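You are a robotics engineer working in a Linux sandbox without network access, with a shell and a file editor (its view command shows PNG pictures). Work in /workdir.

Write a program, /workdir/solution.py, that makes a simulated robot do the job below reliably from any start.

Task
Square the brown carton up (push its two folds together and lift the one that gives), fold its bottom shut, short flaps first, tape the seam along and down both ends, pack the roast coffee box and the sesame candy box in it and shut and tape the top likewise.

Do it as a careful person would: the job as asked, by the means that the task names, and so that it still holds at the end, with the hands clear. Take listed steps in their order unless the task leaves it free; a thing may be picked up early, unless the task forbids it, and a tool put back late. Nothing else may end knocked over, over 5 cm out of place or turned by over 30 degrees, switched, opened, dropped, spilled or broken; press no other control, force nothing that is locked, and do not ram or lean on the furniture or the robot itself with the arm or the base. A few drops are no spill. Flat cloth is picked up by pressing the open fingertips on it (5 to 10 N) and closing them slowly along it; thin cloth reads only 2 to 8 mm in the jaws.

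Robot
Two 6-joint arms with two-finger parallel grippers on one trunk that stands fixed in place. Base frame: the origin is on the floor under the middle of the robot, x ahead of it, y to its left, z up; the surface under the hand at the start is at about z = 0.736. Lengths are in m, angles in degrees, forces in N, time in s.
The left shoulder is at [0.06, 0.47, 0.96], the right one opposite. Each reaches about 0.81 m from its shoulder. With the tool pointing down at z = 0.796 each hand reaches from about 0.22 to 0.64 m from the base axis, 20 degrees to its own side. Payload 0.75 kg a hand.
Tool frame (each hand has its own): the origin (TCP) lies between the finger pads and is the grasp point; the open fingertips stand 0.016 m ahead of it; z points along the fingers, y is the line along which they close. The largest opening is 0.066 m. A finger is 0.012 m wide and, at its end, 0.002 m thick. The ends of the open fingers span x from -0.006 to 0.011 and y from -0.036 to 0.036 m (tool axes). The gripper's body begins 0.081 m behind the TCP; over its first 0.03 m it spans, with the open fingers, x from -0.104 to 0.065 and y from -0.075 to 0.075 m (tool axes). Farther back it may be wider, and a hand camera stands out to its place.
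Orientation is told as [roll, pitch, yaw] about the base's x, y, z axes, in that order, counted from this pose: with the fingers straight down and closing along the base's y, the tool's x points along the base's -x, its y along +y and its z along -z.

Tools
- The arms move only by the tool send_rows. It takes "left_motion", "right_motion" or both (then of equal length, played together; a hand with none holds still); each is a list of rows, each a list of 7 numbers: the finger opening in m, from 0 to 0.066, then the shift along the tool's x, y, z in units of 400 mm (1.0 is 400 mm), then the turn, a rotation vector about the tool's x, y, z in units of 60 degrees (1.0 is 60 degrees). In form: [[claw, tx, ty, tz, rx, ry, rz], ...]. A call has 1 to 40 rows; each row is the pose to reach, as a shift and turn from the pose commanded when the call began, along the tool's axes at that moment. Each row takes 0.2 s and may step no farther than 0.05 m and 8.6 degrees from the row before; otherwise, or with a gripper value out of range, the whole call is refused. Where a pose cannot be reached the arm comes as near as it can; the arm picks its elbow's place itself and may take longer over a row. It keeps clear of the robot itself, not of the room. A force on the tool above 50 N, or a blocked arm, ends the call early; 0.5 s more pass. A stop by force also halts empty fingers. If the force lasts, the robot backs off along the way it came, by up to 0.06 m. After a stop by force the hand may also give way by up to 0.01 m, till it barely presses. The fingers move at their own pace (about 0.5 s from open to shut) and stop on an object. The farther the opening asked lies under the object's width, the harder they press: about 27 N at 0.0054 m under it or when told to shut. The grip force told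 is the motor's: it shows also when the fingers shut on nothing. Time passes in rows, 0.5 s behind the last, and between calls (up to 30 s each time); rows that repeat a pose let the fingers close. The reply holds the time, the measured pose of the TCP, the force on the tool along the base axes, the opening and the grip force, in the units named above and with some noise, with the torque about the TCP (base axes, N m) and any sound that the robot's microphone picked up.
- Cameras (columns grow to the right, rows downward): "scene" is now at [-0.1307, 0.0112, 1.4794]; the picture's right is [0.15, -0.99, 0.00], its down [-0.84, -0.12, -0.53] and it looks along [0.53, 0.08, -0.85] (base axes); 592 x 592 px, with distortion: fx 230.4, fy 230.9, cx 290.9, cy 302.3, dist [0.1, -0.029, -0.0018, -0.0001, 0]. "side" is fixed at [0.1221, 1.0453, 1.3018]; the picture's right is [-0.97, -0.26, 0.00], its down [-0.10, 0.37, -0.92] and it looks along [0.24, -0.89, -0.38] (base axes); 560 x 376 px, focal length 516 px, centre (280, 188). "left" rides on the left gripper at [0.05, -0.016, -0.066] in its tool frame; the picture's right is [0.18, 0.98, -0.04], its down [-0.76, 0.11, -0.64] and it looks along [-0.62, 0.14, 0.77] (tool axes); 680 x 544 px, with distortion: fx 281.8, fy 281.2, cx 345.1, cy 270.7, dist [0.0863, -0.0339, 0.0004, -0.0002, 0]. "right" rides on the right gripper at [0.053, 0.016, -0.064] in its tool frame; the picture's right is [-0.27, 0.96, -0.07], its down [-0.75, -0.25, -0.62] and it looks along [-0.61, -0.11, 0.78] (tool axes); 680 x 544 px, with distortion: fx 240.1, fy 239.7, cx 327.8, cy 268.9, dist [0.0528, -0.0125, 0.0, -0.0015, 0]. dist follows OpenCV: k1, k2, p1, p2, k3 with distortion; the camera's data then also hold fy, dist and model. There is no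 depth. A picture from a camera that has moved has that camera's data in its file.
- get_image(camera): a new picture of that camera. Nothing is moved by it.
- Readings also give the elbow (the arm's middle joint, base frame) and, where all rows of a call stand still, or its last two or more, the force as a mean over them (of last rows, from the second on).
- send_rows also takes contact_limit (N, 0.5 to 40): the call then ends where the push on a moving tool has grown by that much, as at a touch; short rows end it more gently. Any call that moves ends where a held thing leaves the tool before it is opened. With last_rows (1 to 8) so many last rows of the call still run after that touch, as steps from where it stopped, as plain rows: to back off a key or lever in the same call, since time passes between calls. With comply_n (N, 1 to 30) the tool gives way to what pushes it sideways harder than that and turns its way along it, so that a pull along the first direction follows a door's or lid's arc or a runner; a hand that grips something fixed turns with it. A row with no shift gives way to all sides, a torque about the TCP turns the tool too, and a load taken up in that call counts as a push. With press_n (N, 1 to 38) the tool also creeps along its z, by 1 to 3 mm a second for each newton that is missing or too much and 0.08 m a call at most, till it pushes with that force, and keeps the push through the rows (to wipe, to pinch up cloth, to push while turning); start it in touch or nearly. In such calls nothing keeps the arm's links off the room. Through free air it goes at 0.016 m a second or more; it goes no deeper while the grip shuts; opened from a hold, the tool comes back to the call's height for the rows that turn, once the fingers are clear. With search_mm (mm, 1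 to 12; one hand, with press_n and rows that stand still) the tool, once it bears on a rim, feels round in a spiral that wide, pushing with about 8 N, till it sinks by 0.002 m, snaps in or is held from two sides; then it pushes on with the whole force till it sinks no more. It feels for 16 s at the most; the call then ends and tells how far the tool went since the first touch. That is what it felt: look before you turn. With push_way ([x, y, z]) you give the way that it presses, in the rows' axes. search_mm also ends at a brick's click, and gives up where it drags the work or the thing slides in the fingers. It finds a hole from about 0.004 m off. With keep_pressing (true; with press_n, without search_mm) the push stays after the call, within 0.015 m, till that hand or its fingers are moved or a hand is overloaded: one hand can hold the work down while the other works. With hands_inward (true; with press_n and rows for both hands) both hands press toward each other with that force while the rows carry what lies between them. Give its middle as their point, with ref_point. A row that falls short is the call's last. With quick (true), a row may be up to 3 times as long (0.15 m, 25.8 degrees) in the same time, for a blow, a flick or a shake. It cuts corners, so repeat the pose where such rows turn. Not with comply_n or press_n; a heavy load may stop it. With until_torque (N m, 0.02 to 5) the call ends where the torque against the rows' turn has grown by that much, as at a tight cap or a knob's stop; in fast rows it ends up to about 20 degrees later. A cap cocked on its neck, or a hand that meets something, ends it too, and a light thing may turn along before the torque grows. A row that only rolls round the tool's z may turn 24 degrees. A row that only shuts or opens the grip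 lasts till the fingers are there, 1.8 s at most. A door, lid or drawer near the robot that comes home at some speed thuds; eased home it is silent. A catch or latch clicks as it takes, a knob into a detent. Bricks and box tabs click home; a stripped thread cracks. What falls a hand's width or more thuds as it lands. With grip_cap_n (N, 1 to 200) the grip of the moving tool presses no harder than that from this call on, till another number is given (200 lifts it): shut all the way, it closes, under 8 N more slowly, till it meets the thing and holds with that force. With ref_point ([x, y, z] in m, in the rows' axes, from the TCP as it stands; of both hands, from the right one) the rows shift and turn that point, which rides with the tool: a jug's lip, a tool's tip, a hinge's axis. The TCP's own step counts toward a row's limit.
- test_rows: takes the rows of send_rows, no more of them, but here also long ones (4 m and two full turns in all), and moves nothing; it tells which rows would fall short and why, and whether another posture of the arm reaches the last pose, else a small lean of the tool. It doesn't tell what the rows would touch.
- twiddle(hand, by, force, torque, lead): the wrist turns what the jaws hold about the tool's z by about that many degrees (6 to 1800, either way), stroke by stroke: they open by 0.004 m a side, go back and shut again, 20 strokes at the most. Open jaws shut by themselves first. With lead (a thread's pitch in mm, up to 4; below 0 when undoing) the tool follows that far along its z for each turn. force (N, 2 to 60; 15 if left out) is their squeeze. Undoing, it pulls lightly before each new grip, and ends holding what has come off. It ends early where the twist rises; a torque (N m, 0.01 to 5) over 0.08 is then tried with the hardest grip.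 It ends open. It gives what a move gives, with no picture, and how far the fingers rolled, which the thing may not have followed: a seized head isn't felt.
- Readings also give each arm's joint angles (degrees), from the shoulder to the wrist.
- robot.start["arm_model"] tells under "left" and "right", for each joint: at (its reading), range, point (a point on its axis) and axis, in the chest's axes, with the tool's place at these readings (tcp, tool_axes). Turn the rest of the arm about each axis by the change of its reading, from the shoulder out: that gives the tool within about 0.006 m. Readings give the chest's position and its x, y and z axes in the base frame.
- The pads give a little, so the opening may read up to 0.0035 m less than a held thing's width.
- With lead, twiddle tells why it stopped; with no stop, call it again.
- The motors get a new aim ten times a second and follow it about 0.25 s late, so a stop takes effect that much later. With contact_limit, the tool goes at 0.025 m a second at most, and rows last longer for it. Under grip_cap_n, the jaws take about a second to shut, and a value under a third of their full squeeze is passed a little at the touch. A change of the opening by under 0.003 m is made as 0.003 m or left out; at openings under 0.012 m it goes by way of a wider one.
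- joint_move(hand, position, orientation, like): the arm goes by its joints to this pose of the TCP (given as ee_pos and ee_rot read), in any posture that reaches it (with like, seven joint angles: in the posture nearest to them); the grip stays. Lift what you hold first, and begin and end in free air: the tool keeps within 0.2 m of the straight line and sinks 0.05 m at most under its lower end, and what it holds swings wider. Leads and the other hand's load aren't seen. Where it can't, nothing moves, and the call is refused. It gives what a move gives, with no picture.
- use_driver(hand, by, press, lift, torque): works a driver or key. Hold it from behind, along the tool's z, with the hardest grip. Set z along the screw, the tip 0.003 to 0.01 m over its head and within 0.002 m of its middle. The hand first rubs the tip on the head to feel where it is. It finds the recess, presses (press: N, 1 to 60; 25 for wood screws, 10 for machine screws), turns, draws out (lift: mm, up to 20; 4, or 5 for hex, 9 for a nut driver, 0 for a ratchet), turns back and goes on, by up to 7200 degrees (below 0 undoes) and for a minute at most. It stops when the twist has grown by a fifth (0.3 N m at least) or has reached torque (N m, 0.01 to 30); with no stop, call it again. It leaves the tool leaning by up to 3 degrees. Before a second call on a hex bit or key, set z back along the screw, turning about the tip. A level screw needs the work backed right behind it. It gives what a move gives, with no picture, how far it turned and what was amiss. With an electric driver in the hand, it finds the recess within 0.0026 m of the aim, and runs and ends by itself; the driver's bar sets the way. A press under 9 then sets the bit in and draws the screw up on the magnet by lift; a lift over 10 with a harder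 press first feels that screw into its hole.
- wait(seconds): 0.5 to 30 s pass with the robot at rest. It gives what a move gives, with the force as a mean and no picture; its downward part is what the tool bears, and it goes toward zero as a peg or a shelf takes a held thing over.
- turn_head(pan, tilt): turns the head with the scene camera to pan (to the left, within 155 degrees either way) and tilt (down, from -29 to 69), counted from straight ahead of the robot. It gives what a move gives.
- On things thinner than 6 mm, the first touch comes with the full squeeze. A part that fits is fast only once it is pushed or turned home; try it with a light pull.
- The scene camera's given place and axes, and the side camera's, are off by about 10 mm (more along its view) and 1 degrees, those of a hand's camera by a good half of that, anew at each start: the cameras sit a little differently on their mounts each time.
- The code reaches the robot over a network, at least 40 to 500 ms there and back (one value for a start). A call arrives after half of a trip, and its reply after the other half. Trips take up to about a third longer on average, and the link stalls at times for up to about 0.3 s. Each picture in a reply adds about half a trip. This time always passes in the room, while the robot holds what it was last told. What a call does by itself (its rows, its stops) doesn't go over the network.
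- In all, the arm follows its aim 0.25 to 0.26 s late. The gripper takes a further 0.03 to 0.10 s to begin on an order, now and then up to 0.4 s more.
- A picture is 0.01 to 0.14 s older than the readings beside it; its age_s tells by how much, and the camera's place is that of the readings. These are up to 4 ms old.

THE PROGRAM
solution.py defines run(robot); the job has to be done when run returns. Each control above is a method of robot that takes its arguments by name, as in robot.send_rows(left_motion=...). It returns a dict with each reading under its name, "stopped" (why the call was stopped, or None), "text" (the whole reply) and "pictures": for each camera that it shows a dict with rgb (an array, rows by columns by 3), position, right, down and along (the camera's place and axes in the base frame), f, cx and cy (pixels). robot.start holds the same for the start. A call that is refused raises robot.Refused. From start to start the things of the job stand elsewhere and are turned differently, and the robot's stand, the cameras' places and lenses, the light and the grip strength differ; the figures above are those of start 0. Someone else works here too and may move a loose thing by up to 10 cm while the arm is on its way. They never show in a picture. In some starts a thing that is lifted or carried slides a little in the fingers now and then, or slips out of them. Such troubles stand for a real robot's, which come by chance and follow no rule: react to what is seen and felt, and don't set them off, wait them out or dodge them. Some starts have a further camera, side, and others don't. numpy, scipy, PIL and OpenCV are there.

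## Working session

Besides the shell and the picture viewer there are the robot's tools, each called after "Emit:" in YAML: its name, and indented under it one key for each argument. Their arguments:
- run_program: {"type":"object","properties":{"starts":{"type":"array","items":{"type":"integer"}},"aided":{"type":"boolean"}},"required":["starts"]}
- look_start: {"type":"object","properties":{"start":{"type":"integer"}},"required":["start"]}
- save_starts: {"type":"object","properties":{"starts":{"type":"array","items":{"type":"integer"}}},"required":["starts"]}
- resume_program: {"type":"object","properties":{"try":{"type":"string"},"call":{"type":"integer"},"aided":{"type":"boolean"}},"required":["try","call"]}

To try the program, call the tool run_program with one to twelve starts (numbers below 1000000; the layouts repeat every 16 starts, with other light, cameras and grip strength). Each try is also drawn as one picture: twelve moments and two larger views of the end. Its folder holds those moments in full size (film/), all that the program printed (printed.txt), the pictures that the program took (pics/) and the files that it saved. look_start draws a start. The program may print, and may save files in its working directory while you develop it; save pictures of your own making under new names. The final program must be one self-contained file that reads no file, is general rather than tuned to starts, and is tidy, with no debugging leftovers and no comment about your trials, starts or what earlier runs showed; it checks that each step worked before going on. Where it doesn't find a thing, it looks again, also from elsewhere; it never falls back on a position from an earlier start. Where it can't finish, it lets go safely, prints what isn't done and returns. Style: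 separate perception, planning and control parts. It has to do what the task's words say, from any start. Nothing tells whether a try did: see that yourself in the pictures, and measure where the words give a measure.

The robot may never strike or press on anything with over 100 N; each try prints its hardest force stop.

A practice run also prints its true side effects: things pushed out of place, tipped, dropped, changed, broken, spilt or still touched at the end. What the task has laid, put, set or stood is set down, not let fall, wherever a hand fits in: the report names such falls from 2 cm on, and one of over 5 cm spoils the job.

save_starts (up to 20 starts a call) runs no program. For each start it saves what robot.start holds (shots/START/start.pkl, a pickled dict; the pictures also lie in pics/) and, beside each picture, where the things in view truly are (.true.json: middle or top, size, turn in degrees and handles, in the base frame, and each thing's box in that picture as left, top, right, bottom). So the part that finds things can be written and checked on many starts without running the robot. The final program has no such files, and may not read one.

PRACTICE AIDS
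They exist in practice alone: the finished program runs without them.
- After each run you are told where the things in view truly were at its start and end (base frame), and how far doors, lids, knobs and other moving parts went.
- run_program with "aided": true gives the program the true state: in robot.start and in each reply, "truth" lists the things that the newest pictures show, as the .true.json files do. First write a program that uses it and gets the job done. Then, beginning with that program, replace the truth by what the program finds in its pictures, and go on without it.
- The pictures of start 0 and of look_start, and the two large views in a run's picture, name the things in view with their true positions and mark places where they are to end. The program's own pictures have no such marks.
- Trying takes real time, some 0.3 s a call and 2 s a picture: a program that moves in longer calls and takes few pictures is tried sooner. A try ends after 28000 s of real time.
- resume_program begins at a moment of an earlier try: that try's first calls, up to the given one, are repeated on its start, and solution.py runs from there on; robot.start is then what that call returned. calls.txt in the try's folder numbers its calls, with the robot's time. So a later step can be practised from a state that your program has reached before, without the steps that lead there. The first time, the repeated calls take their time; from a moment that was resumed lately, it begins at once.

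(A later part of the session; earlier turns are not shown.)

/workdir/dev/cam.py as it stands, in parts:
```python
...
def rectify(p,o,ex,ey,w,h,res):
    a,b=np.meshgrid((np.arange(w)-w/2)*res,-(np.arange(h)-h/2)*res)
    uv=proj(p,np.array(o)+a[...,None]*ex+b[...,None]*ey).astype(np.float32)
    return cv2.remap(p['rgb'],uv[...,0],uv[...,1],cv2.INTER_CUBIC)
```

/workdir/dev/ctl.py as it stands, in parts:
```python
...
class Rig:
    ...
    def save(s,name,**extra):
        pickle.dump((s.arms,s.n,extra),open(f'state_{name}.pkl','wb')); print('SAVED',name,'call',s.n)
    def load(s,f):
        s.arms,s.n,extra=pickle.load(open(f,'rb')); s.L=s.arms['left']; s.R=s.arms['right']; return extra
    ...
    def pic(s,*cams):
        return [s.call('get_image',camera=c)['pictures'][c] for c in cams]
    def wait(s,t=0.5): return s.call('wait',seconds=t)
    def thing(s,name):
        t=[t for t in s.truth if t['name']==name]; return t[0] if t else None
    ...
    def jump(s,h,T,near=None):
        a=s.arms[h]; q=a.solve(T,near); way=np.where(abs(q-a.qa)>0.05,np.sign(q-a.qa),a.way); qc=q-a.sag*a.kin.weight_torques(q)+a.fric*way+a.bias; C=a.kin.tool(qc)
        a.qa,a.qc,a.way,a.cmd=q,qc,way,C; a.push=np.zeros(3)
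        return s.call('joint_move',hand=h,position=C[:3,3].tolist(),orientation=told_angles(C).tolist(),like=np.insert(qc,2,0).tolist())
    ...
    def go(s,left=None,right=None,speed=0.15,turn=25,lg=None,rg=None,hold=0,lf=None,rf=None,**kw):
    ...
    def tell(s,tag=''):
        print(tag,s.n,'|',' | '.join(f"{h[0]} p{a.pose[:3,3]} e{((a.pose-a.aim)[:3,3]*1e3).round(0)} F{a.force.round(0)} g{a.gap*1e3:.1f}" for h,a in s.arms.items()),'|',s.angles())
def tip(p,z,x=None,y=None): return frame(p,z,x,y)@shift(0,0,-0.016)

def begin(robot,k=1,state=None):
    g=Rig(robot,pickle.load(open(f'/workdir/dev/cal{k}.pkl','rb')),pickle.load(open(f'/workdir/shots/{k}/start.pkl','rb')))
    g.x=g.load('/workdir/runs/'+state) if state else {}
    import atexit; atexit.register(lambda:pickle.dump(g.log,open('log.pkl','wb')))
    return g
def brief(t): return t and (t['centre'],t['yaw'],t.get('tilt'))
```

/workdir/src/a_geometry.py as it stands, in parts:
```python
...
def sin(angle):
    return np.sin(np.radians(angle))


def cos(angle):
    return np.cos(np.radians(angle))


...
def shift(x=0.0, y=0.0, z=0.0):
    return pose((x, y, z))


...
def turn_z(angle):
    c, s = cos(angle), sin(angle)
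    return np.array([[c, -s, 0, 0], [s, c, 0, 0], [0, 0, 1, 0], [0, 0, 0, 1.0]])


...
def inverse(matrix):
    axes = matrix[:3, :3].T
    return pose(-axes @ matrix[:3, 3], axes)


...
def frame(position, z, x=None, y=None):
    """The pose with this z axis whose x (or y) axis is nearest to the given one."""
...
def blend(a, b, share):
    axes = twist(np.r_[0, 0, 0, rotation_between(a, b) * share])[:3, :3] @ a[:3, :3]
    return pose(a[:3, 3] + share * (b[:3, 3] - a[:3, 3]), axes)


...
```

Emit:
run_program:
  starts: [1]
  aided: true

```text
start 1: the program ran to its end; ended at 22 s after 19 calls; force stops 0; side effects: none; picture: runs/010_start1/film.png
truly, at the start (base frame, m): brown carton middle [0.355, -0.009, 0.745], turned -109.0 degrees; roast coffee box middle [0.574, 0.076, 0.774], turned 138.0 degrees; brown carton inside top [0.313, 0.005, 0.821], turned -109.0 degrees; sesame candy box middle [0.395, 0.201, 0.764], turned 95.0 degrees; brown carton back wall middle [0.307, -0.152, 0.754], turned to 178.0 degrees (shut 90.0, open 0.0); brown carton back top flap middle [0.392, -0.18, 0.754], turned to 0.0 degrees (shut 90.0, open 0.0); brown carton back bottom flap middle [0.223, -0.123, 0.754], turned to 0.0 degrees (shut 90.0, open 0.0); brown carton front top flap middle [0.439, -0.038, 0.745], turned to 0.0 degrees (shut 90.0, open 0.0); brown carton left wall middle [0.366, 0.024, 0.751], turned to 2.0 degrees (shut 90.0, open 0.0); brown carton front bottom flap middle [0.271, 0.019, 0.745], turned to 0.0 degrees (shut 90.0, open 0.0); brown carton left top flap middle [0.447, -0.003, 0.751], turned to 0.0 degrees (shut 90.0, open 0.0); brown carton left bottom flap middle [0.286, 0.051, 0.751], turned to 0.0 degrees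 (shut 90.0, open 0.0); red tape gun middle [0.488, -0.407, 0.772], turned 14.0 degrees
truly, at the end (base frame, m): brown carton middle [0.355, -0.009, 0.745], turned -109.0 degrees; roast coffee box middle [0.574, 0.076, 0.774], turned 138.0 degrees; brown carton inside top [0.313, 0.005, 0.821], turned -109.0 degrees; sesame candy box middle [0.395, 0.201, 0.764], turned 95.0 degrees; brown carton left bottom flap middle [0.286, 0.051, 0.751], turned to 0.0 degrees (shut 90.0, open 0.0); brown carton left wall middle [0.366, 0.024, 0.751], turned to 2.0 degrees (shut 90.0, open 0.0); brown carton front bottom flap middle [0.271, 0.019, 0.745], turned to 0.0 degrees (shut 90.0, open 0.0); brown carton left top flap middle [0.447, -0.003, 0.751], turned to 0.0 degrees (shut 90.0, open 0.0); brown carton front top flap middle [0.439, -0.038, 0.745], turned to 0.0 degrees (shut 90.0, open 0.0); brown carton back wall middle [0.307, -0.152, 0.754], turned to 178.0 degrees (shut 90.0, open 0.0); brown carton back bottom flap middle [0.223, -0.123, 0.754], turned to 0.0 degrees (shut 90.0, open 0.0); brown carton back top flap middle [0.392, -0.18, 0.754], turned to 0.0 degrees (shut 90.0, open 0.0)
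truly, parts that move: brown carton back wall turns from 90 (shut) to 0 (open) degrees: 178 at the start, 178 to 178 on the way, 178 at the end; brown carton back top flap turns from 90 (shut) to 0 (open) degrees: 0 at the start, 0 to 0 on the way, 0 at the end; brown carton back bottom flap turns from 90 (shut) to 0 (open) degrees: 0 at the start, 0 to 0 on the way, 0 at the end; brown carton front top flap turns from 90 (shut) to 0 (open) degrees: 0 at the start, 0 to 0 on the way, 0 at the end; brown carton left wall turns from 90 (shut) to 0 (open) degrees: 2 at the start, 2 to 2 on the way, 2 at the end; brown carton front bottom flap turns from 90 (shut) to 0 (open) degrees: 0 at the start, 0 to 0 on the way, 0 at the end; brown carton left top flap turns from 90 (shut) to 0 (open) degrees: 0 at the start, 0 to 0 on the way, 0 at the end; brown carton left bottom flap turns from 90 (shut) to 0 (open) degrees: 0 at the start, 0 to 0 on the way, 0 at the end
 4 | l p[0.331 0.14  0.95 ] e[ 1. -0.  0.] F[ 2. -1.  1.] g66.0 | r p[ 0.33  -0.03   1.035] e[-1.  1.  1.] F[ 4.  4. -1.] g66.0 | bbf=0 btf=0 bw=178 fbf=0 ftf=0 lbf=0 ltf=0 lw=2
 7 | l p[0.33  0.14  0.949] e[ 0. -0. -1.] F[0. 0. 1.] g66.0 | r p[ 0.33  -0.03   1.035] e[-1.  1.  1.] F[ 4.  4. -1.] g66.0 | bbf=0 btf=0 bw=178 fbf=0 ftf=0 lbf=0 ltf=0 lw=2
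 10 | l p[0.33  0.14  0.948] e[ 0.  0. -2.] F[-1.  2. -0.] g66.0 | r p[ 0.33  -0.03   1.035] e[-1.  1.  1.] F[ 4.  5. -1.] g66.0 | bbf=0 btf=0 bw=178 fbf=0 ftf=0 lbf=0 ltf=0 lw=2
 13 | l p[0.33  0.14  0.948] e[ 0. -0. -2.] F[-0.  1.  1.] g0.0 | r p[ 0.33  -0.03   1.035] e[-1.  1.  1.] F[ 4.  5. -1.] g66.0 | bbf=0 btf=0 bw=178 fbf=0 ftf=0 lbf=0 ltf=0 lw=2
 16 | l p[0.33  0.14  0.948] e[ 0. -0. -2.] F[0. 1. 1.] g0.0 | r p[ 0.33  -0.03   1.035] e[-1.  1.  1.] F[ 5.  4. -1.] g66.0 | bbf=0 btf=0 bw=178 fbf=0 ftf=0 lbf=0 ltf=0 lw=2
 19 | l p[0.329 0.139 0.948] e[-1. -1. -2.] F[0. 0. 1.] g0.0 | r p[ 0.33  -0.03   1.035] e[-1.  1.  1.] F[ 4.  3. -1.] g66.0 | bbf=0 btf=0 bw=178 fbf=0 ftf=0 lbf=0 ltf=0 lw=2
[[ 0.224 -0.83  -0.51   0.048]
 [ 0.975  0.188  0.121 -0.02 ]
 [-0.004 -0.525  0.851 -0.056]
 [ 0.     0.     0.     1.   ]]
```

```bash
cd /workdir/dev; cat > handview.py <<'E'
from ctl import *; import cam
out=pickle.load(open('../runs/010_start1/hand.pkl','rb')); T=[]
for k in(0,1,4):
    p,C,A,gap=out[k]; C=inverse(A)@C; p=dict(p,position=C[:3,3],right=C[:3,0],down=C[:3,1],along=C[:3,2]); print(C[:3,3],gap)
    ex=X if k in(0,2,3) else Y
    o=np.array([0,np.sign(C[1,3])*0.036 if k==0 else 0,-0.1])*[1,0,1]
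    im=cam.rectify(p,o,ex,-Z,600,650,0.0004)[:,:,::-1].copy(); im=(255*(im/255)**0.55).astype(np.uint8)
    for x in range(-10,11,2): cv2.line(im,(300+x*25,0),(300+x*25,650),(255,0,0),1); cv2.putText(im,str(x*10),(302+x*25,12),0,0.45,(0,0,255))
    for z in range(-22,3,2): r=325+(z+10)*25; cv2.line(im,(0,r),(600,r),(255,0,0),1); cv2.putText(im,str(z*10),(2,r-2),0,0.45,(0,0,255))
    T.append(im)
cv2.imwrite('../view/a.png',np.hstack(T))
E
python3 handview.py
```

```text
[ 0.    -0.239 -0.06 ] 0.066
[-0.239 -0.    -0.062] 0.066
[-0.239 -0.001 -0.063] 0.0
```

View /workdir/view/a.png

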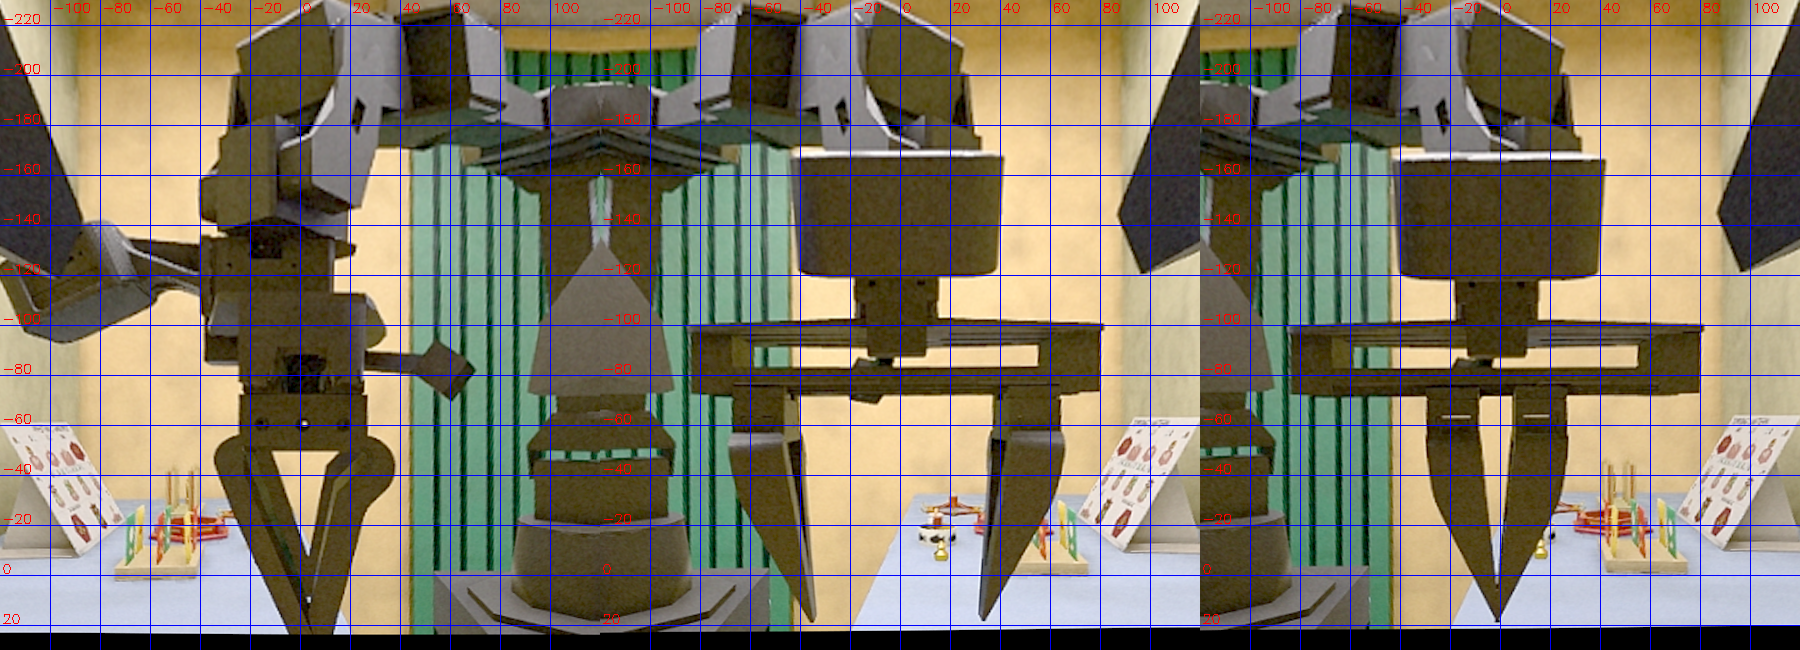

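```bash
cd /workdir
cat > solution.py <<'E'
import sys; sys.path.insert(0,'/workdir/dev')
from ctl import *
def run(robot):
    g=begin(robot,1); zt=0.7427
    C=shift(0.3551,-0.0093,zt)@turn_z(-108.6)@shift(0.075)   # flat centre, x toward right fold
    G=shift(0.38,-0.04,zt)@turn_z(-90)
    # boxes aside
    for name,to in(('sesame candy box',(0.36,0.47)),('roast coffee box',(0.5,0.42))):
        t=[t for t in robot.start['truth'] if t['name']==name][0]; d=turn_z(t['yaw'])[:3,0]; d*=np.sign(d@(np.array(t['centre'])-g.L.kin.shoulder))
        T=frame(t['centre']+Z*0.006,d*(0.8 if 'coff' in name else 0)-Z,x=-d); up=shift(0,0,0.07)
        g.jump('left',T@shift(0,0,-0.08)); g.go(T,speed=0.08); g.go(lg=t['size'][1]-0.006,hold=4); g.tell('grip')
        U=shift(*to)@shift(*-T[:2,3])@T
        g.go([shift(-0.02,0.02,0.07)@T,up@U,U]); g.go(lg=0.066,hold=2); g.go(U@shift(0,0,-0.08))
    def press(C,h,z):
        s=1 if h=='right' else -1
        return C@tip((s*0.12,0,z),(-s*0.35,0,-1),x=s*X)
    g.jump('left',press(C,'left',0.1)); g.jump('right',press(C,'right',0.08))
    g.go(press(C,'left',0.009),press(C,'right',0.013),speed=0.08)
    g.go([press(blend(C,G,t),'left',0.009) for t in(.3,.6,1)],[press(blend(C,G,t),'right',0.013) for t in(.3,.6,1)],speed=0.05)
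    g.go(press(G,'left',0.04),press(G,'right',0.04)); g.pic('scene'); t=g.thing('brown carton'); print(brief(t))
    G=shift(*t['centre'][:2],zt)@turn_z(t['yaw'])@shift(0.075); u=G[:3,0]
    g.save('flat',G=G)
    def L(u,z): return G@tip((u,0,z),(sin(48),0,-cos(48)),x=-X)
    def A(th,d=0): return G@tip((0.035+0.15*cos(th)+0.007+0.003*sin(min(th,90))+d,0,max(0.003,0.15*sin(th)-0.002-0.008*sin(min(th,90)))),-Z,x=X)
    g.go([L(-0.205,0.04),L(-0.205,0.007)],[shift(0,0,0.04)@A(0,0.02),A(0,0.02)],speed=0.08); g.tell('beside')
    g.go(L(-0.188,0.007),A(0),speed=0.03)
    g.go(lf=6*u,rf=-6*u); g.go(right=shift(0,0,0.012)@A(0)); g.pic('scene'); g.tell('6N')
    for F in(12,16,20,24):
        g.go(lf=F*u,rf=-F*u); g.tell(f'{F}N')
        if g.thing('brown carton back wall')['now']<176: break
    g.go(right=[A(t) for t in(20,30,40)],speed=0.04,lf=4*u,rf=-4*u); g.pic('scene'); g.tell('40')
    g.go(right=[A(t) for t in(50,60,70,80,90)],speed=0.05,lf=1*u,rf=-1*u); g.tell('90'); g.pic('scene')
    g.save('90',G=G)
    for th in(80,70,60,50,40,30):
        g.go(right=A(th,0.003),speed=0.05); g.tell(f'th{th}')
    g.wait(5); g.tell()
    g.pic('scene','side')
E
```

```text
(no output)
```

Emit:
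run_program:
  starts: [1]
  aided: true

```text
start 1: the program ran to its end; ended at 64 s after 40 calls; force stops 0; side effects: none; picture: runs/011_start1/film.png
truly, at the start (base frame, m): brown carton middle [0.355, -0.009, 0.745], turned -109.0 degrees; roast coffee box middle [0.574, 0.076, 0.774], turned 138.0 degrees; brown carton inside top [0.313, 0.005, 0.821], turned -109.0 degrees; sesame candy box middle [0.395, 0.201, 0.764], turned 95.0 degrees; brown carton back wall middle [0.307, -0.152, 0.754], turned to 178.0 degrees (shut 90.0, open 0.0); brown carton back top flap middle [0.392, -0.18, 0.754], turned to 0.0 degrees (shut 90.0, open 0.0); brown carton back bottom flap middle [0.223, -0.123, 0.754], turned to 0.0 degrees (shut 90.0, open 0.0); brown carton front top flap middle [0.439, -0.038, 0.745], turned to 0.0 degrees (shut 90.0, open 0.0); brown carton left wall middle [0.366, 0.024, 0.751], turned to 2.0 degrees (shut 90.0, open 0.0); brown carton front bottom flap middle [0.271, 0.019, 0.745], turned to 0.0 degrees (shut 90.0, open 0.0); brown carton left top flap middle [0.447, -0.003, 0.751], turned to 0.0 degrees (shut 90.0, open 0.0); brown carton left bottom flap middle [0.286, 0.051, 0.751], turned to 0.0 degrees (shut 90.0, open 0.0); red tape gun middle [0.488, -0.407, 0.772], turned 14.0 degrees
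truly, at the end (base frame, m): brown carton middle [0.404, 0.054, 0.745], turned -90.0 degrees; roast coffee box middle [0.499, 0.419, 0.774], turned 138.0 degrees; brown carton inside top [0.359, 0.054, 0.821], turned -90.0 degrees; sesame candy box middle [0.356, 0.47, 0.764], turned 95.0 degrees; brown carton left wall middle [0.404, 0.089, 0.751], turned to 2.0 degrees (shut 90.0, open 0.0); brown carton left top flap middle [0.489, 0.09, 0.751], turned to 0.2 degrees (shut 90.0, open 0.0); brown carton left bottom flap middle [0.319, 0.088, 0.751], turned to 0.1 degrees (shut 90.0, open 0.0); brown carton right wall middle [0.406, -0.131, 0.747], turned to 2.0 degrees (shut 90.0, open 0.0); brown carton right bottom flap middle [0.321, -0.132, 0.747], turned to -0.1 degrees (shut 90.0, open 0.0); brown carton back wall middle [0.405, -0.096, 0.754], turned to 178.0 degrees (shut 90.0, open 0.0); brown carton front top flap middle [0.493, 0.055, 0.745], turned to 0.0 degrees (shut 90.0, open 0.0); brown carton front bottom flap middle [0.315, 0.053, 0.745], turned to -0.0 degrees (shut 90.0, open 0.0); brown carton back bottom flap middle [0.317, -0.097, 0.754], turned to 0.4 degrees (shut 90.0, open 0.0); brown carton right top flap middle [0.491, -0.13, 0.747], turned to -0.0 degrees (shut 90.0, open 0.0); brown carton back top flap middle [0.494, -0.095, 0.753], turned to 0.4 degrees (shut 90.0, open 0.0); red tape gun middle [0.488, -0.407, 0.772], turned 14.0 degrees
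truly, parts that move: brown carton back wall turns from 90 (shut) to 0 (open) degrees: 178 at the start, 178 to 178 on the way, 178 at the end; brown carton back top flap turns from 90 (shut) to 0 (open) degrees: 0 at the start, 0 to 0.4 on the way, 0.4 at the end; brown carton back bottom flap turns from 90 (shut) to 0 (open) degrees: 0 at the start, 0 to 0.4 on the way, 0.4 at the end; brown carton front top flap turns from 90 (shut) to 0 (open) degrees: 0 at the start, -0.2 to 0 on the way, 0 at the end; brown carton left wall turns from 90 (shut) to 0 (open) degrees: 2 at the start, 2 to 2.1 on the way, 2 at the end; brown carton front bottom flap turns from 90 (shut) to 0 (open) degrees: 0 at the start, -0.1 to 0 on the way, -0 at the end; brown carton left top flap turns from 90 (shut) to 0 (open) degrees: 0 at the start, 0 to 0.2 on the way, 0.2 at the end; brown carton left bottom flap turns from 90 (shut) to 0 (open) degrees: 0 at the start, 0 to 0.1 on the way, 0.1 at the end
4 0.763] e[ 3. -2.  3.] F[-1. 15.  7.] g65.7 | r p[ 0.373 -0.233  0.776] e[1. 3. 2.] F[ -1. -14.  -3.] g66.0 | bbf=0 btf=0 bw=178 fbf=0 ftf=0 lbf=0 ltf=0 lw=2
16N 25 | l p[0.382 0.153 0.764] e[ 3. -3.  3.] F[-4. 20.  7.] g66.0 | r p[ 0.373 -0.233  0.776] e[1. 3. 3.] F[  2. -16.  -2.] g66.0 | bbf=0 btf=0 bw=178 fbf=0 ftf=0 lbf=0 ltf=0 lw=2
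20N 26 | l p[0.383 0.152 0.764] e[ 4. -3.  4.] F[-0. 24.  9.] g66.0 | r p[ 0.373 -0.233  0.776] e[1. 3. 3.] F[ -1. -23.  -4.] g66.0 | bbf=0 btf=0 bw=178 fbf=0 ftf=0 lbf=0 ltf=0 lw=2
24N 27 | l p[0.382 0.152 0.765] e[ 3. -4.  4.] F[-2. 29.  9.] g66.0 | r p[ 0.373 -0.233  0.777] e[1. 3. 3.] F[ -0. -28.  -3.] g66.0 | bbf=0 btf=0 bw=178 fbf=0 ftf=0 lbf=0 ltf=0 lw=2
40 29 | l p[0.385 0.154 0.765] e[ 6. -2.  5.] F[-1. 10.  8.] g66.0 | r p[ 0.381 -0.221  0.848] e[  8. -19.   0.] F[  0. -15.  -0.] g66.0 | bbf=0 btf=0 bw=178 fbf=0 ftf=0 lbf=0 ltf=0 lw=2
  ! 30 {'stopped': 'stopped in row 13 (right hand): the arm was blocked (hand on something outside); the commanded pose is now the measured one'}
90 30 | l p[0.404 0.179 0.765] e[0. 0. 0.] F[-0.  2.  1.] g66.0 | r p[ 0.419 -0.187  0.892] e[0. 0. 0.] F[6. 4. 0.] g66.0 | bbf=0 btf=0 bw=178 fbf=0 ftf=0 lbf=0 ltf=0 lw=2
SAVED 90 call 31
th80 32 | l p[0.417 0.196 0.765] e[13. 18. -0.] F[ 1. 15.  9.] g66.0 | r p[ 0.408 -0.163  0.906] e[ 33. -45.   9.] F[ -2. -26.   6.] g65.7 | bbf=0 btf=0 bw=178 fbf=0 ftf=0 lbf=0 ltf=0 lw=2
th70 33 | l p[0.418 0.196 0.765] e[14. 18. -0.] F[ 2. 12.  6.] g65.7 | r p[ 0.393 -0.163  0.908] e[ 19. -19.  17.] F[ 5. -7.  5.] g65.7 | bbf=0 btf=0 bw=178 fbf=0 ftf=0 lbf=0 ltf=0 lw=2
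th60 34 | l p[0.413 0.189 0.765] e[ 9. 11.  0.] F[1. 6. 4.] g65.7 | r p[ 0.383 -0.174  0.895] e[ 9. -7. 15.] F[5. 0. 1.] g66.0 | bbf=0 btf=0 bw=178 fbf=0 ftf=0 lbf=0 ltf=0 lw=2
th50 35 | l p[0.405 0.179 0.765] e[1. 0. 0.] F[ 0. -0.  2.] g66.0 | r p[ 0.377 -0.186  0.88 ] e[ 4.  1. 14.] F[ 4.  5. -2.] g66.0 | bbf=0 btf=0 bw=178 fbf=-0 ftf=-0 lbf=0 ltf=0 lw=2
th40 36 | l p[0.404 0.178 0.765] e[-0. -1.  0.] F[-0.  1.  1.] g66.0 | r p[ 0.376 -0.202  0.862] e[ 3.  4. 14.] F[ 4.  4. -1.] g66.0 | bbf=0 btf=0 bw=178 fbf=-0 ftf=0 lbf=0 ltf=0 lw=2
th30 37 | l p[0.404 0.178 0.765] e[-0. -1.  0.] F[-0.  1. -0.] g66.0 | r p[ 0.376 -0.217  0.84 ] e[ 3.  3. 12.] F[1. 1. 2.] g66.0 | bbf=0 btf=0 bw=178 fbf=-0 ftf=0 lbf=0 ltf=0 lw=2
 38 | l p[0.404 0.178 0.765] e[-0. -1.  0.] F[1. 0. 2.] g66.0 | r p[ 0.376 -0.217  0.84 ] e[ 3.  3. 12.] F[1. 1. 2.] g66.0 | bbf=0 btf=0 bw=178 fbf=-0 ftf=0 lbf=0 ltf=0 lw=2
```

```bash
cd /workdir; grep SAVED runs/011_start1/printed.txt; cat > solution.py <<'E'
import sys; sys.path.insert(0,'/workdir/dev')
from ctl import *
def run(robot):
    g=begin(robot,1,'011_start1/state_flat.pkl'); G=g.x['G']; zt=0.7427; u=G[:3,0]
    def L(u,z,t=17): return G@tip((u,0,z),(sin(t),0,-cos(t)),x=-X)
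    def A(th,d=0): return G@tip((0.035+0.15*cos(th)+0.005+0.003*sin(min(th,90))+d,0,max(0.003,0.15*sin(th)-0.002-0.008*sin(min(th,90)))),-Z,x=X)
    g.go([L(-0.205,0.04),L(-0.205,0.004)],[shift(0,0,0.04)@A(0,0.02),A(0,0.02)],speed=0.08); g.tell('beside')
    g.go(L(-0.188,0.004),A(0),speed=0.03)
    g.go(lf=6*u,rf=-6*u); g.go(right=shift(0,0,0.012)@A(0)); g.pic('scene'); g.tell('6N')
    for F in(12,16,20,24):
        g.go(lf=F*u,rf=-F*u); g.tell(f'{F}N')
        if g.thing('brown carton back wall')['now']<176: break
    else: return
    g.go([L(-0.188,0.004),L(-0.187,0.005,33),L(-0.186,0.006,48)],right=[A(t) for t in(20,30,40)],speed=0.04,lf=4*u,rf=-4*u); g.pic('scene'); g.tell('40')
    g.go(right=[A(t) for t in(50,60,70,80,90)],speed=0.05,lf=1*u,rf=-1*u); g.tell('90'); g.pic('scene')
    g.save('90',G=G)
    for th in(80,70,60,50,40,30):
        g.go(right=A(th,0.003),speed=0.05); g.tell(f'th{th}')
    g.wait(5); g.tell()
    g.pic('scene','side')
E
```

```text
SAVED flat call 18
SAVED 90 call 31
```

Emit:
resume_program:
  try: "runs/011_start1"
  call: 18
  aided: true

```text
start 1: the program ran to its end; ended at 63 s after 22 calls; force stops 0; side effects: gift carton is still touched; gift carton left is still touched; picture: runs/012_start1/film.png
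truly, at the start (base frame, m): brown carton middle [0.355, -0.009, 0.745], turned -109.0 degrees; roast coffee box middle [0.574, 0.076, 0.774], turned 138.0 degrees; brown carton inside top [0.313, 0.005, 0.821], turned -109.0 degrees; sesame candy box middle [0.395, 0.201, 0.764], turned 95.0 degrees; brown carton back wall middle [0.307, -0.152, 0.754], turned to 178.0 degrees (shut 90.0, open 0.0); brown carton back top flap middle [0.392, -0.18, 0.754], turned to 0.0 degrees (shut 90.0, open 0.0); brown carton back bottom flap middle [0.223, -0.123, 0.754], turned to 0.0 degrees (shut 90.0, open 0.0); brown carton front top flap middle [0.439, -0.038, 0.745], turned to 0.0 degrees (shut 90.0, open 0.0); brown carton left wall middle [0.366, 0.024, 0.751], turned to 2.0 degrees (shut 90.0, open 0.0); brown carton front bottom flap middle [0.271, 0.019, 0.745], turned to 0.0 degrees (shut 90.0, open 0.0); brown carton left top flap middle [0.447, -0.003, 0.751], turned to 0.0 degrees (shut 90.0, open 0.0); brown carton left bottom flap middle [0.286, 0.051, 0.751], turned to 0.0 degrees (shut 90.0, open 0.0); red tape gun middle [0.488, -0.407, 0.772], turned 14.0 degrees
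truly, at the end (base frame, m): brown carton middle [0.379, 0.031, 0.747], turned -91.0 degrees; roast coffee box middle [0.499, 0.419, 0.774], turned 138.0 degrees; brown carton inside top [0.334, 0.031, 0.824], turned -91.0 degrees; sesame candy box middle [0.356, 0.47, 0.764], turned 95.0 degrees; brown carton left wall middle [0.38, 0.079, 0.793], turned to 33.0 degrees (shut 90.0, open 0.0); brown carton right wall middle [0.375, -0.143, 0.784], turned to 33.0 degrees (shut 90.0, open 0.0); brown carton left top flap middle [0.465, 0.076, 0.793], turned to 0.0 degrees (shut 90.0, open 0.0); brown carton back wall middle [0.376, -0.096, 0.83], turned to 147.0 degrees (shut 90.0, open 0.0); brown carton right bottom flap middle [0.29, -0.141, 0.784], turned to -0.0 degrees (shut 90.0, open 0.0); brown carton right top flap middle [0.46, -0.145, 0.784], turned to -0.0 degrees (shut 90.0, open 0.0); brown carton left bottom flap middle [0.295, 0.081, 0.793], turned to 0.0 degrees (shut 90.0, open 0.0); brown carton back bottom flap middle [0.287, -0.094, 0.83], turned to 0.0 degrees (shut 90.0, open 0.0); brown carton back top flap middle [0.465, -0.098, 0.83], turned to 0.0 degrees (shut 90.0, open 0.0); brown carton front top flap middle [0.468, 0.029, 0.747], turned to 0.1 degrees (shut 90.0, open 0.0); brown carton front bottom flap middle [0.29, 0.034, 0.748], turned to 0.7 degrees (shut 90.0, open 0.0); red tape gun middle [0.488, -0.407, 0.772], turned 14.0 degrees
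truly, parts that move: brown carton back wall turns from 90 (shut) to 0 (open) degrees: 178 at the start, 87.3 to 178 on the way, 147 at the end; brown carton back top flap turns from 90 (shut) to 0 (open) degrees: 0 at the start, 0 to 0 on the way, 0 at the end; brown carton back bottom flap turns from 90 (shut) to 0 (open) degrees: 0 at the start, 0 to 0 on the way, 0 at the end; brown carton front top flap turns from 90 (shut) to 0 (open) degrees: 0 at the start, 0 to 0.1 on the way, 0.1 at the end; brown carton left wall turns from 90 (shut) to 0 (open) degrees: 2 at the start, 2 to 92.7 on the way, 33 at the end; brown carton front bottom flap turns from 90 (shut) to 0 (open) degrees: 0 at the start, 0 to 0.7 on the way, 0.7 at the end; brown carton left top flap turns from 90 (shut) to 0 (open) degrees: 0 at the start, 0 to 0 on the way, 0 at the end; brown carton left bottom flap turns from 90 (shut) to 0 (open) degrees: 0 at the start, 0 to 0 on the way, 0 at the end
65.7 | r p[ 0.373 -0.233  0.774] e[1. 1. 1.] F[ 0. -7. -3.] g66.0 | bbf=0 btf=0 bw=178 fbf=0 ftf=0 lbf=0 ltf=0 lw=2
12N 24 | l p[0.381 0.149 0.764] e[ 2. -0.  2.] F[-3. 18.  2.] g66.0 | r p[ 0.373 -0.234  0.776] e[1. 0. 2.] F[  0. -14.  -4.] g66.0 | bbf=0 btf=0 bw=178 fbf=0 ftf=0 lbf=0 ltf=0 lw=2
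16N 25 | l p[0.381 0.149 0.763] e[2. 0. 1.] F[-2. 21.  3.] g66.0 | r p[ 0.374 -0.233  0.776] e[1. 1. 3.] F[ -2. -18.  -2.] g66.0 | bbf=0 btf=0 bw=178 fbf=0 ftf=0 lbf=0 ltf=0 lw=2
20N 26 | l p[0.381 0.148 0.764] e[ 2. -0.  2.] F[-5. 27.  3.] g66.0 | r p[ 0.374 -0.233  0.776] e[1. 1. 3.] F[  1. -21.  -3.] g66.0 | bbf=0 btf=0 bw=178 fbf=0 ftf=0 lbf=0 ltf=0 lw=2
24N 27 | l p[0.381 0.148 0.764] e[ 2. -0.  2.] F[-2. 31.  2.] g66.0 | r p[ 0.373 -0.233  0.777] e[1. 1. 3.] F[ -3. -31.  -2.] g66.0 | bbf=-0 btf=-0 bw=173 fbf=0 ftf=0 lbf=-0 ltf=-0 lw=7
40 29 | l p[0.384 0.156 0.763] e[4. 2. 3.] F[1. 8. 8.] g66.0 | r p[ 0.375 -0.202  0.85 ] e[ 2. -1.  2.] F[-1. -6. -2.] g66.0 | bbf=-0 btf=-0 bw=141 fbf=0 ftf=0 lbf=-0 ltf=-0 lw=39 rbf=-0
90 30 | l p[0.384 0.156 0.763] e[5. 3. 4.] F[1. 2. 8.] g66.0 | r p[ 0.379 -0.087  0.903] e[ 4. -0.  5.] F[-5. -8.  2.] g66.0 | bbf=0 btf=0 bw=87 fbf=0 ftf=0 lbf=-0 ltf=-0 lw=93 rbf=-0
SAVED 90 call 31
th80 32 | l p[0.384 0.156 0.763] e[5. 3. 4.] F[2. 3. 7.] g66.0 | r p[ 0.377 -0.115  0.901] e[3. 1. 5.] F[5. 5. 3.] g66.0 | bbf=0 btf=0 bw=98 fbf=1 ftf=0 lbf=-0 ltf=-0 lw=82 rbf=-0
th70 33 | l p[0.384 0.156 0.763] e[5. 3. 4.] F[2. 4. 8.] g66.0 | r p[ 0.377 -0.139  0.894] e[3. 2. 4.] F[6. 4. 1.] g66.0 | bbf=0 btf=0 bw=108 fbf=1 ftf=0 lbf=-0 ltf=-0 lw=72 rbf=-0
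th60 34 | l p[0.384 0.156 0.763] e[5. 3. 4.] F[2. 4. 8.] g66.0 | r p[ 0.376 -0.163  0.882] e[3. 1. 2.] F[5. 5. 0.] g66.0 | bbf=0 btf=0 bw=119 fbf=1 ftf=0 lbf=-0 ltf=-0 lw=61 rbf=-0
th50 35 | l p[0.384 0.156 0.763] e[5. 3. 4.] F[2. 3. 8.] g66.0 | r p[ 0.374 -0.184  0.868] e[1. 2. 2.] F[ 4.  4. -1.] g66.0 | bbf=0 btf=0 bw=129 fbf=1 ftf=0 lbf=-0 ltf=-0 lw=51 rbf=-0
th40 36 | l p[0.384 0.156 0.763] e[5. 3. 4.] F[1. 2. 7.] g66.0 | r p[ 0.373 -0.201  0.85 ] e[-0.  3.  2.] F[ 4.  5. -2.] g66.0 | bbf=0 btf=0 bw=139 fbf=1 ftf=0 lbf=-0 ltf=0 lw=41 rbf=-0
th30 37 | l p[0.384 0.156 0.763] e[5. 3. 4.] F[2. 2. 6.] g66.0 | r p[ 0.373 -0.216  0.829] e[0. 3. 1.] F[1. 2. 1.] g66.0 | bbf=0 btf=0 bw=147 fbf=1 ftf=0 lbf=-0 ltf=0 lw=33 rbf=-0
 38 | l p[0.385 0.156 0.763] e[5. 3. 4.] F[0. 2. 7.] g66.0 | r p[ 0.373 -0.216  0.829] e[0. 3. 1.] F[1. 2. 2.] g66.0 | bbf=0 btf=0 bw=147 fbf=1 ftf=0 lbf=0 ltf=0 lw=33 rbf=-0
```

```bash
cd /workdir && ls -la . dev src runs && cat solution.py
```

```text
.:
total 44
drwxr-xr-x  9 agent agent 4096 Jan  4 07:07 .
drwxr-xr-x 22 root  root  4096 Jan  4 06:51 ..
drwxr-xr-x  3 agent agent 4096 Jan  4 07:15 dev
drwxr-xr-x  2 agent agent 4096 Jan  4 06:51 pics
drwxr-xr-x 14 agent agent 4096 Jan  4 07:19 runs
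drwxr-xr-x 18 agent agent 4096 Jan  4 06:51 shots
-rw-r--r--  1 agent agent 1195 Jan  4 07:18 solution.py
drwxr-xr-x  3 agent agent 4096 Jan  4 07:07 src
drwxr-xr-x  3 agent agent 4096 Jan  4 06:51 start0
drwxr-xr-x  2 agent agent 4096 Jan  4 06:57 view

dev:
total 72
drwxr-xr-x 3 agent agent 4096 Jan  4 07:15 .
drwxr-xr-x 9 agent agent 4096 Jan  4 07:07 ..
drwxr-xr-x 2 agent agent 4096 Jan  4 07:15 __pycache__
-rw-r--r-- 1 agent agent 4460 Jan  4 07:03 ba.py
-rw-r--r-- 1 agent agent  805 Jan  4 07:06 cal1.pkl
-rw-r--r-- 1 agent agent  805 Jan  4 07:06 cal13.pkl
-rw-r--r-- 1 agent agent 2432 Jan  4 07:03 calstudy.py
-rw-r--r-- 1 agent agent 1336 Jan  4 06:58 cam.py
-rw-r--r-- 1 agent agent 6214 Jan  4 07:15 ctl.py
-rw-r--r-- 1 agent agent 1859 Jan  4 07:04 fitmodel.py
-rw-r--r-- 1 agent agent 1751 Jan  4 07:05 fitmodel2.py
-rw-r--r-- 1 agent agent  779 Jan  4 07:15 handview.py
-rw-r--r-- 1 agent agent 2840 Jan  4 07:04 kin.py
-rw-r--r-- 1 agent agent 1336 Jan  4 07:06 mkcal.py
-rwxr-xr-x 1 agent agent  894 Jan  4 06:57 mont.py
-rw-r--r-- 1 agent agent  643 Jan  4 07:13 stiff.py

runs:
total 56
drwxr-xr-x 14 agent agent 4096 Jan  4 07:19 .
drwxr-xr-x  9 agent agent 4096 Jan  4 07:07 ..
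drwxr-xr-x  4 agent agent 4096 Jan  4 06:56 002_start0
drwxr-xr-x  4 agent agent 4096 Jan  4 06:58 003_start0
drwxr-xr-x  4 agent agent 4096 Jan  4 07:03 004_start1
drwxr-xr-x  4 agent agent 4096 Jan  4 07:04 004_start13
drwxr-xr-x  4 agent agent 4096 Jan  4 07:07 005_start1
drwxr-xr-x  4 agent agent 4096 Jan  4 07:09 006_start1
drwxr-xr-x  4 agent agent 4096 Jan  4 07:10 007_start1
drwxr-xr-x  4 agent agent 4096 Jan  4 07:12 008_start1
drwxr-xr-x  4 agent agent 4096 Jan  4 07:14 009_start1
drwxr-xr-x  4 agent agent 4096 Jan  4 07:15 010_start1
drwxr-xr-x  4 agent agent 4096 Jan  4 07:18 011_start1
drwxr-xr-x  4 agent agent 4096 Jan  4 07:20 012_start1

src:
total 20
drwxr-xr-x 3 agent agent 4096 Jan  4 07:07 .
drwxr-xr-x 9 agent agent 4096 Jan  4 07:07 ..
drwxr-xr-x 2 agent agent 4096 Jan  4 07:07 __pycache__
-rw-r--r-- 1 agent agent 6837 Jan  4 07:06 a_geometry.py
import sys; sys.path.insert(0,'/workdir/dev')
from ctl import *
def run(robot):
    g=begin(robot,1,'011_start1/state_flat.pkl'); G=g.x['G']; zt=0.7427; u=G[:3,0]
    def L(u,z,t=17): return G@tip((u,0,z),(sin(t),0,-cos(t)),x=-X)
    def A(th,d=0): return G@tip((0.035+0.15*cos(th)+0.005+0.003*sin(min(th,90))+d,0,max(0.003,0.15*sin(th)-0.002-0.008*sin(min(th,90)))),-Z,x=X)
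    g.go([L(-0.205,0.04),L(-0.205,0.004)],[shift(0,0,0.04)@A(0,0.02),A(0,0.02)],speed=0.08); g.tell('beside')
    g.go(L(-0.188,0.004),A(0),speed=0.03)
    g.go(lf=6*u,rf=-6*u); g.go(right=shift(0,0,0.012)@A(0)); g.pic('scene'); g.tell('6N')
    for F in(12,16,20,24):
        g.go(lf=F*u,rf=-F*u); g.tell(f'{F}N')
        if g.thing('brown carton back wall')['now']<176: break
    else: return
    g.go([L(-0.188,0.004),L(-0.187,0.005,33),L(-0.186,0.006,48)],right=[A(t) for t in(20,30,40)],speed=0.04,lf=4*u,rf=-4*u); g.pic('scene'); g.tell('40')
    g.go(right=[A(t) for t in(50,60,70,80,90)],speed=0.05,lf=1*u,rf=-1*u); g.tell('90'); g.pic('scene')
    g.save('90',G=G)
    for th in(80,70,60,50,40,30):
        g.go(right=A(th,0.003),speed=0.05); g.tell(f'th{th}')
    g.wait(5); g.tell()
    g.pic('scene','side')
```

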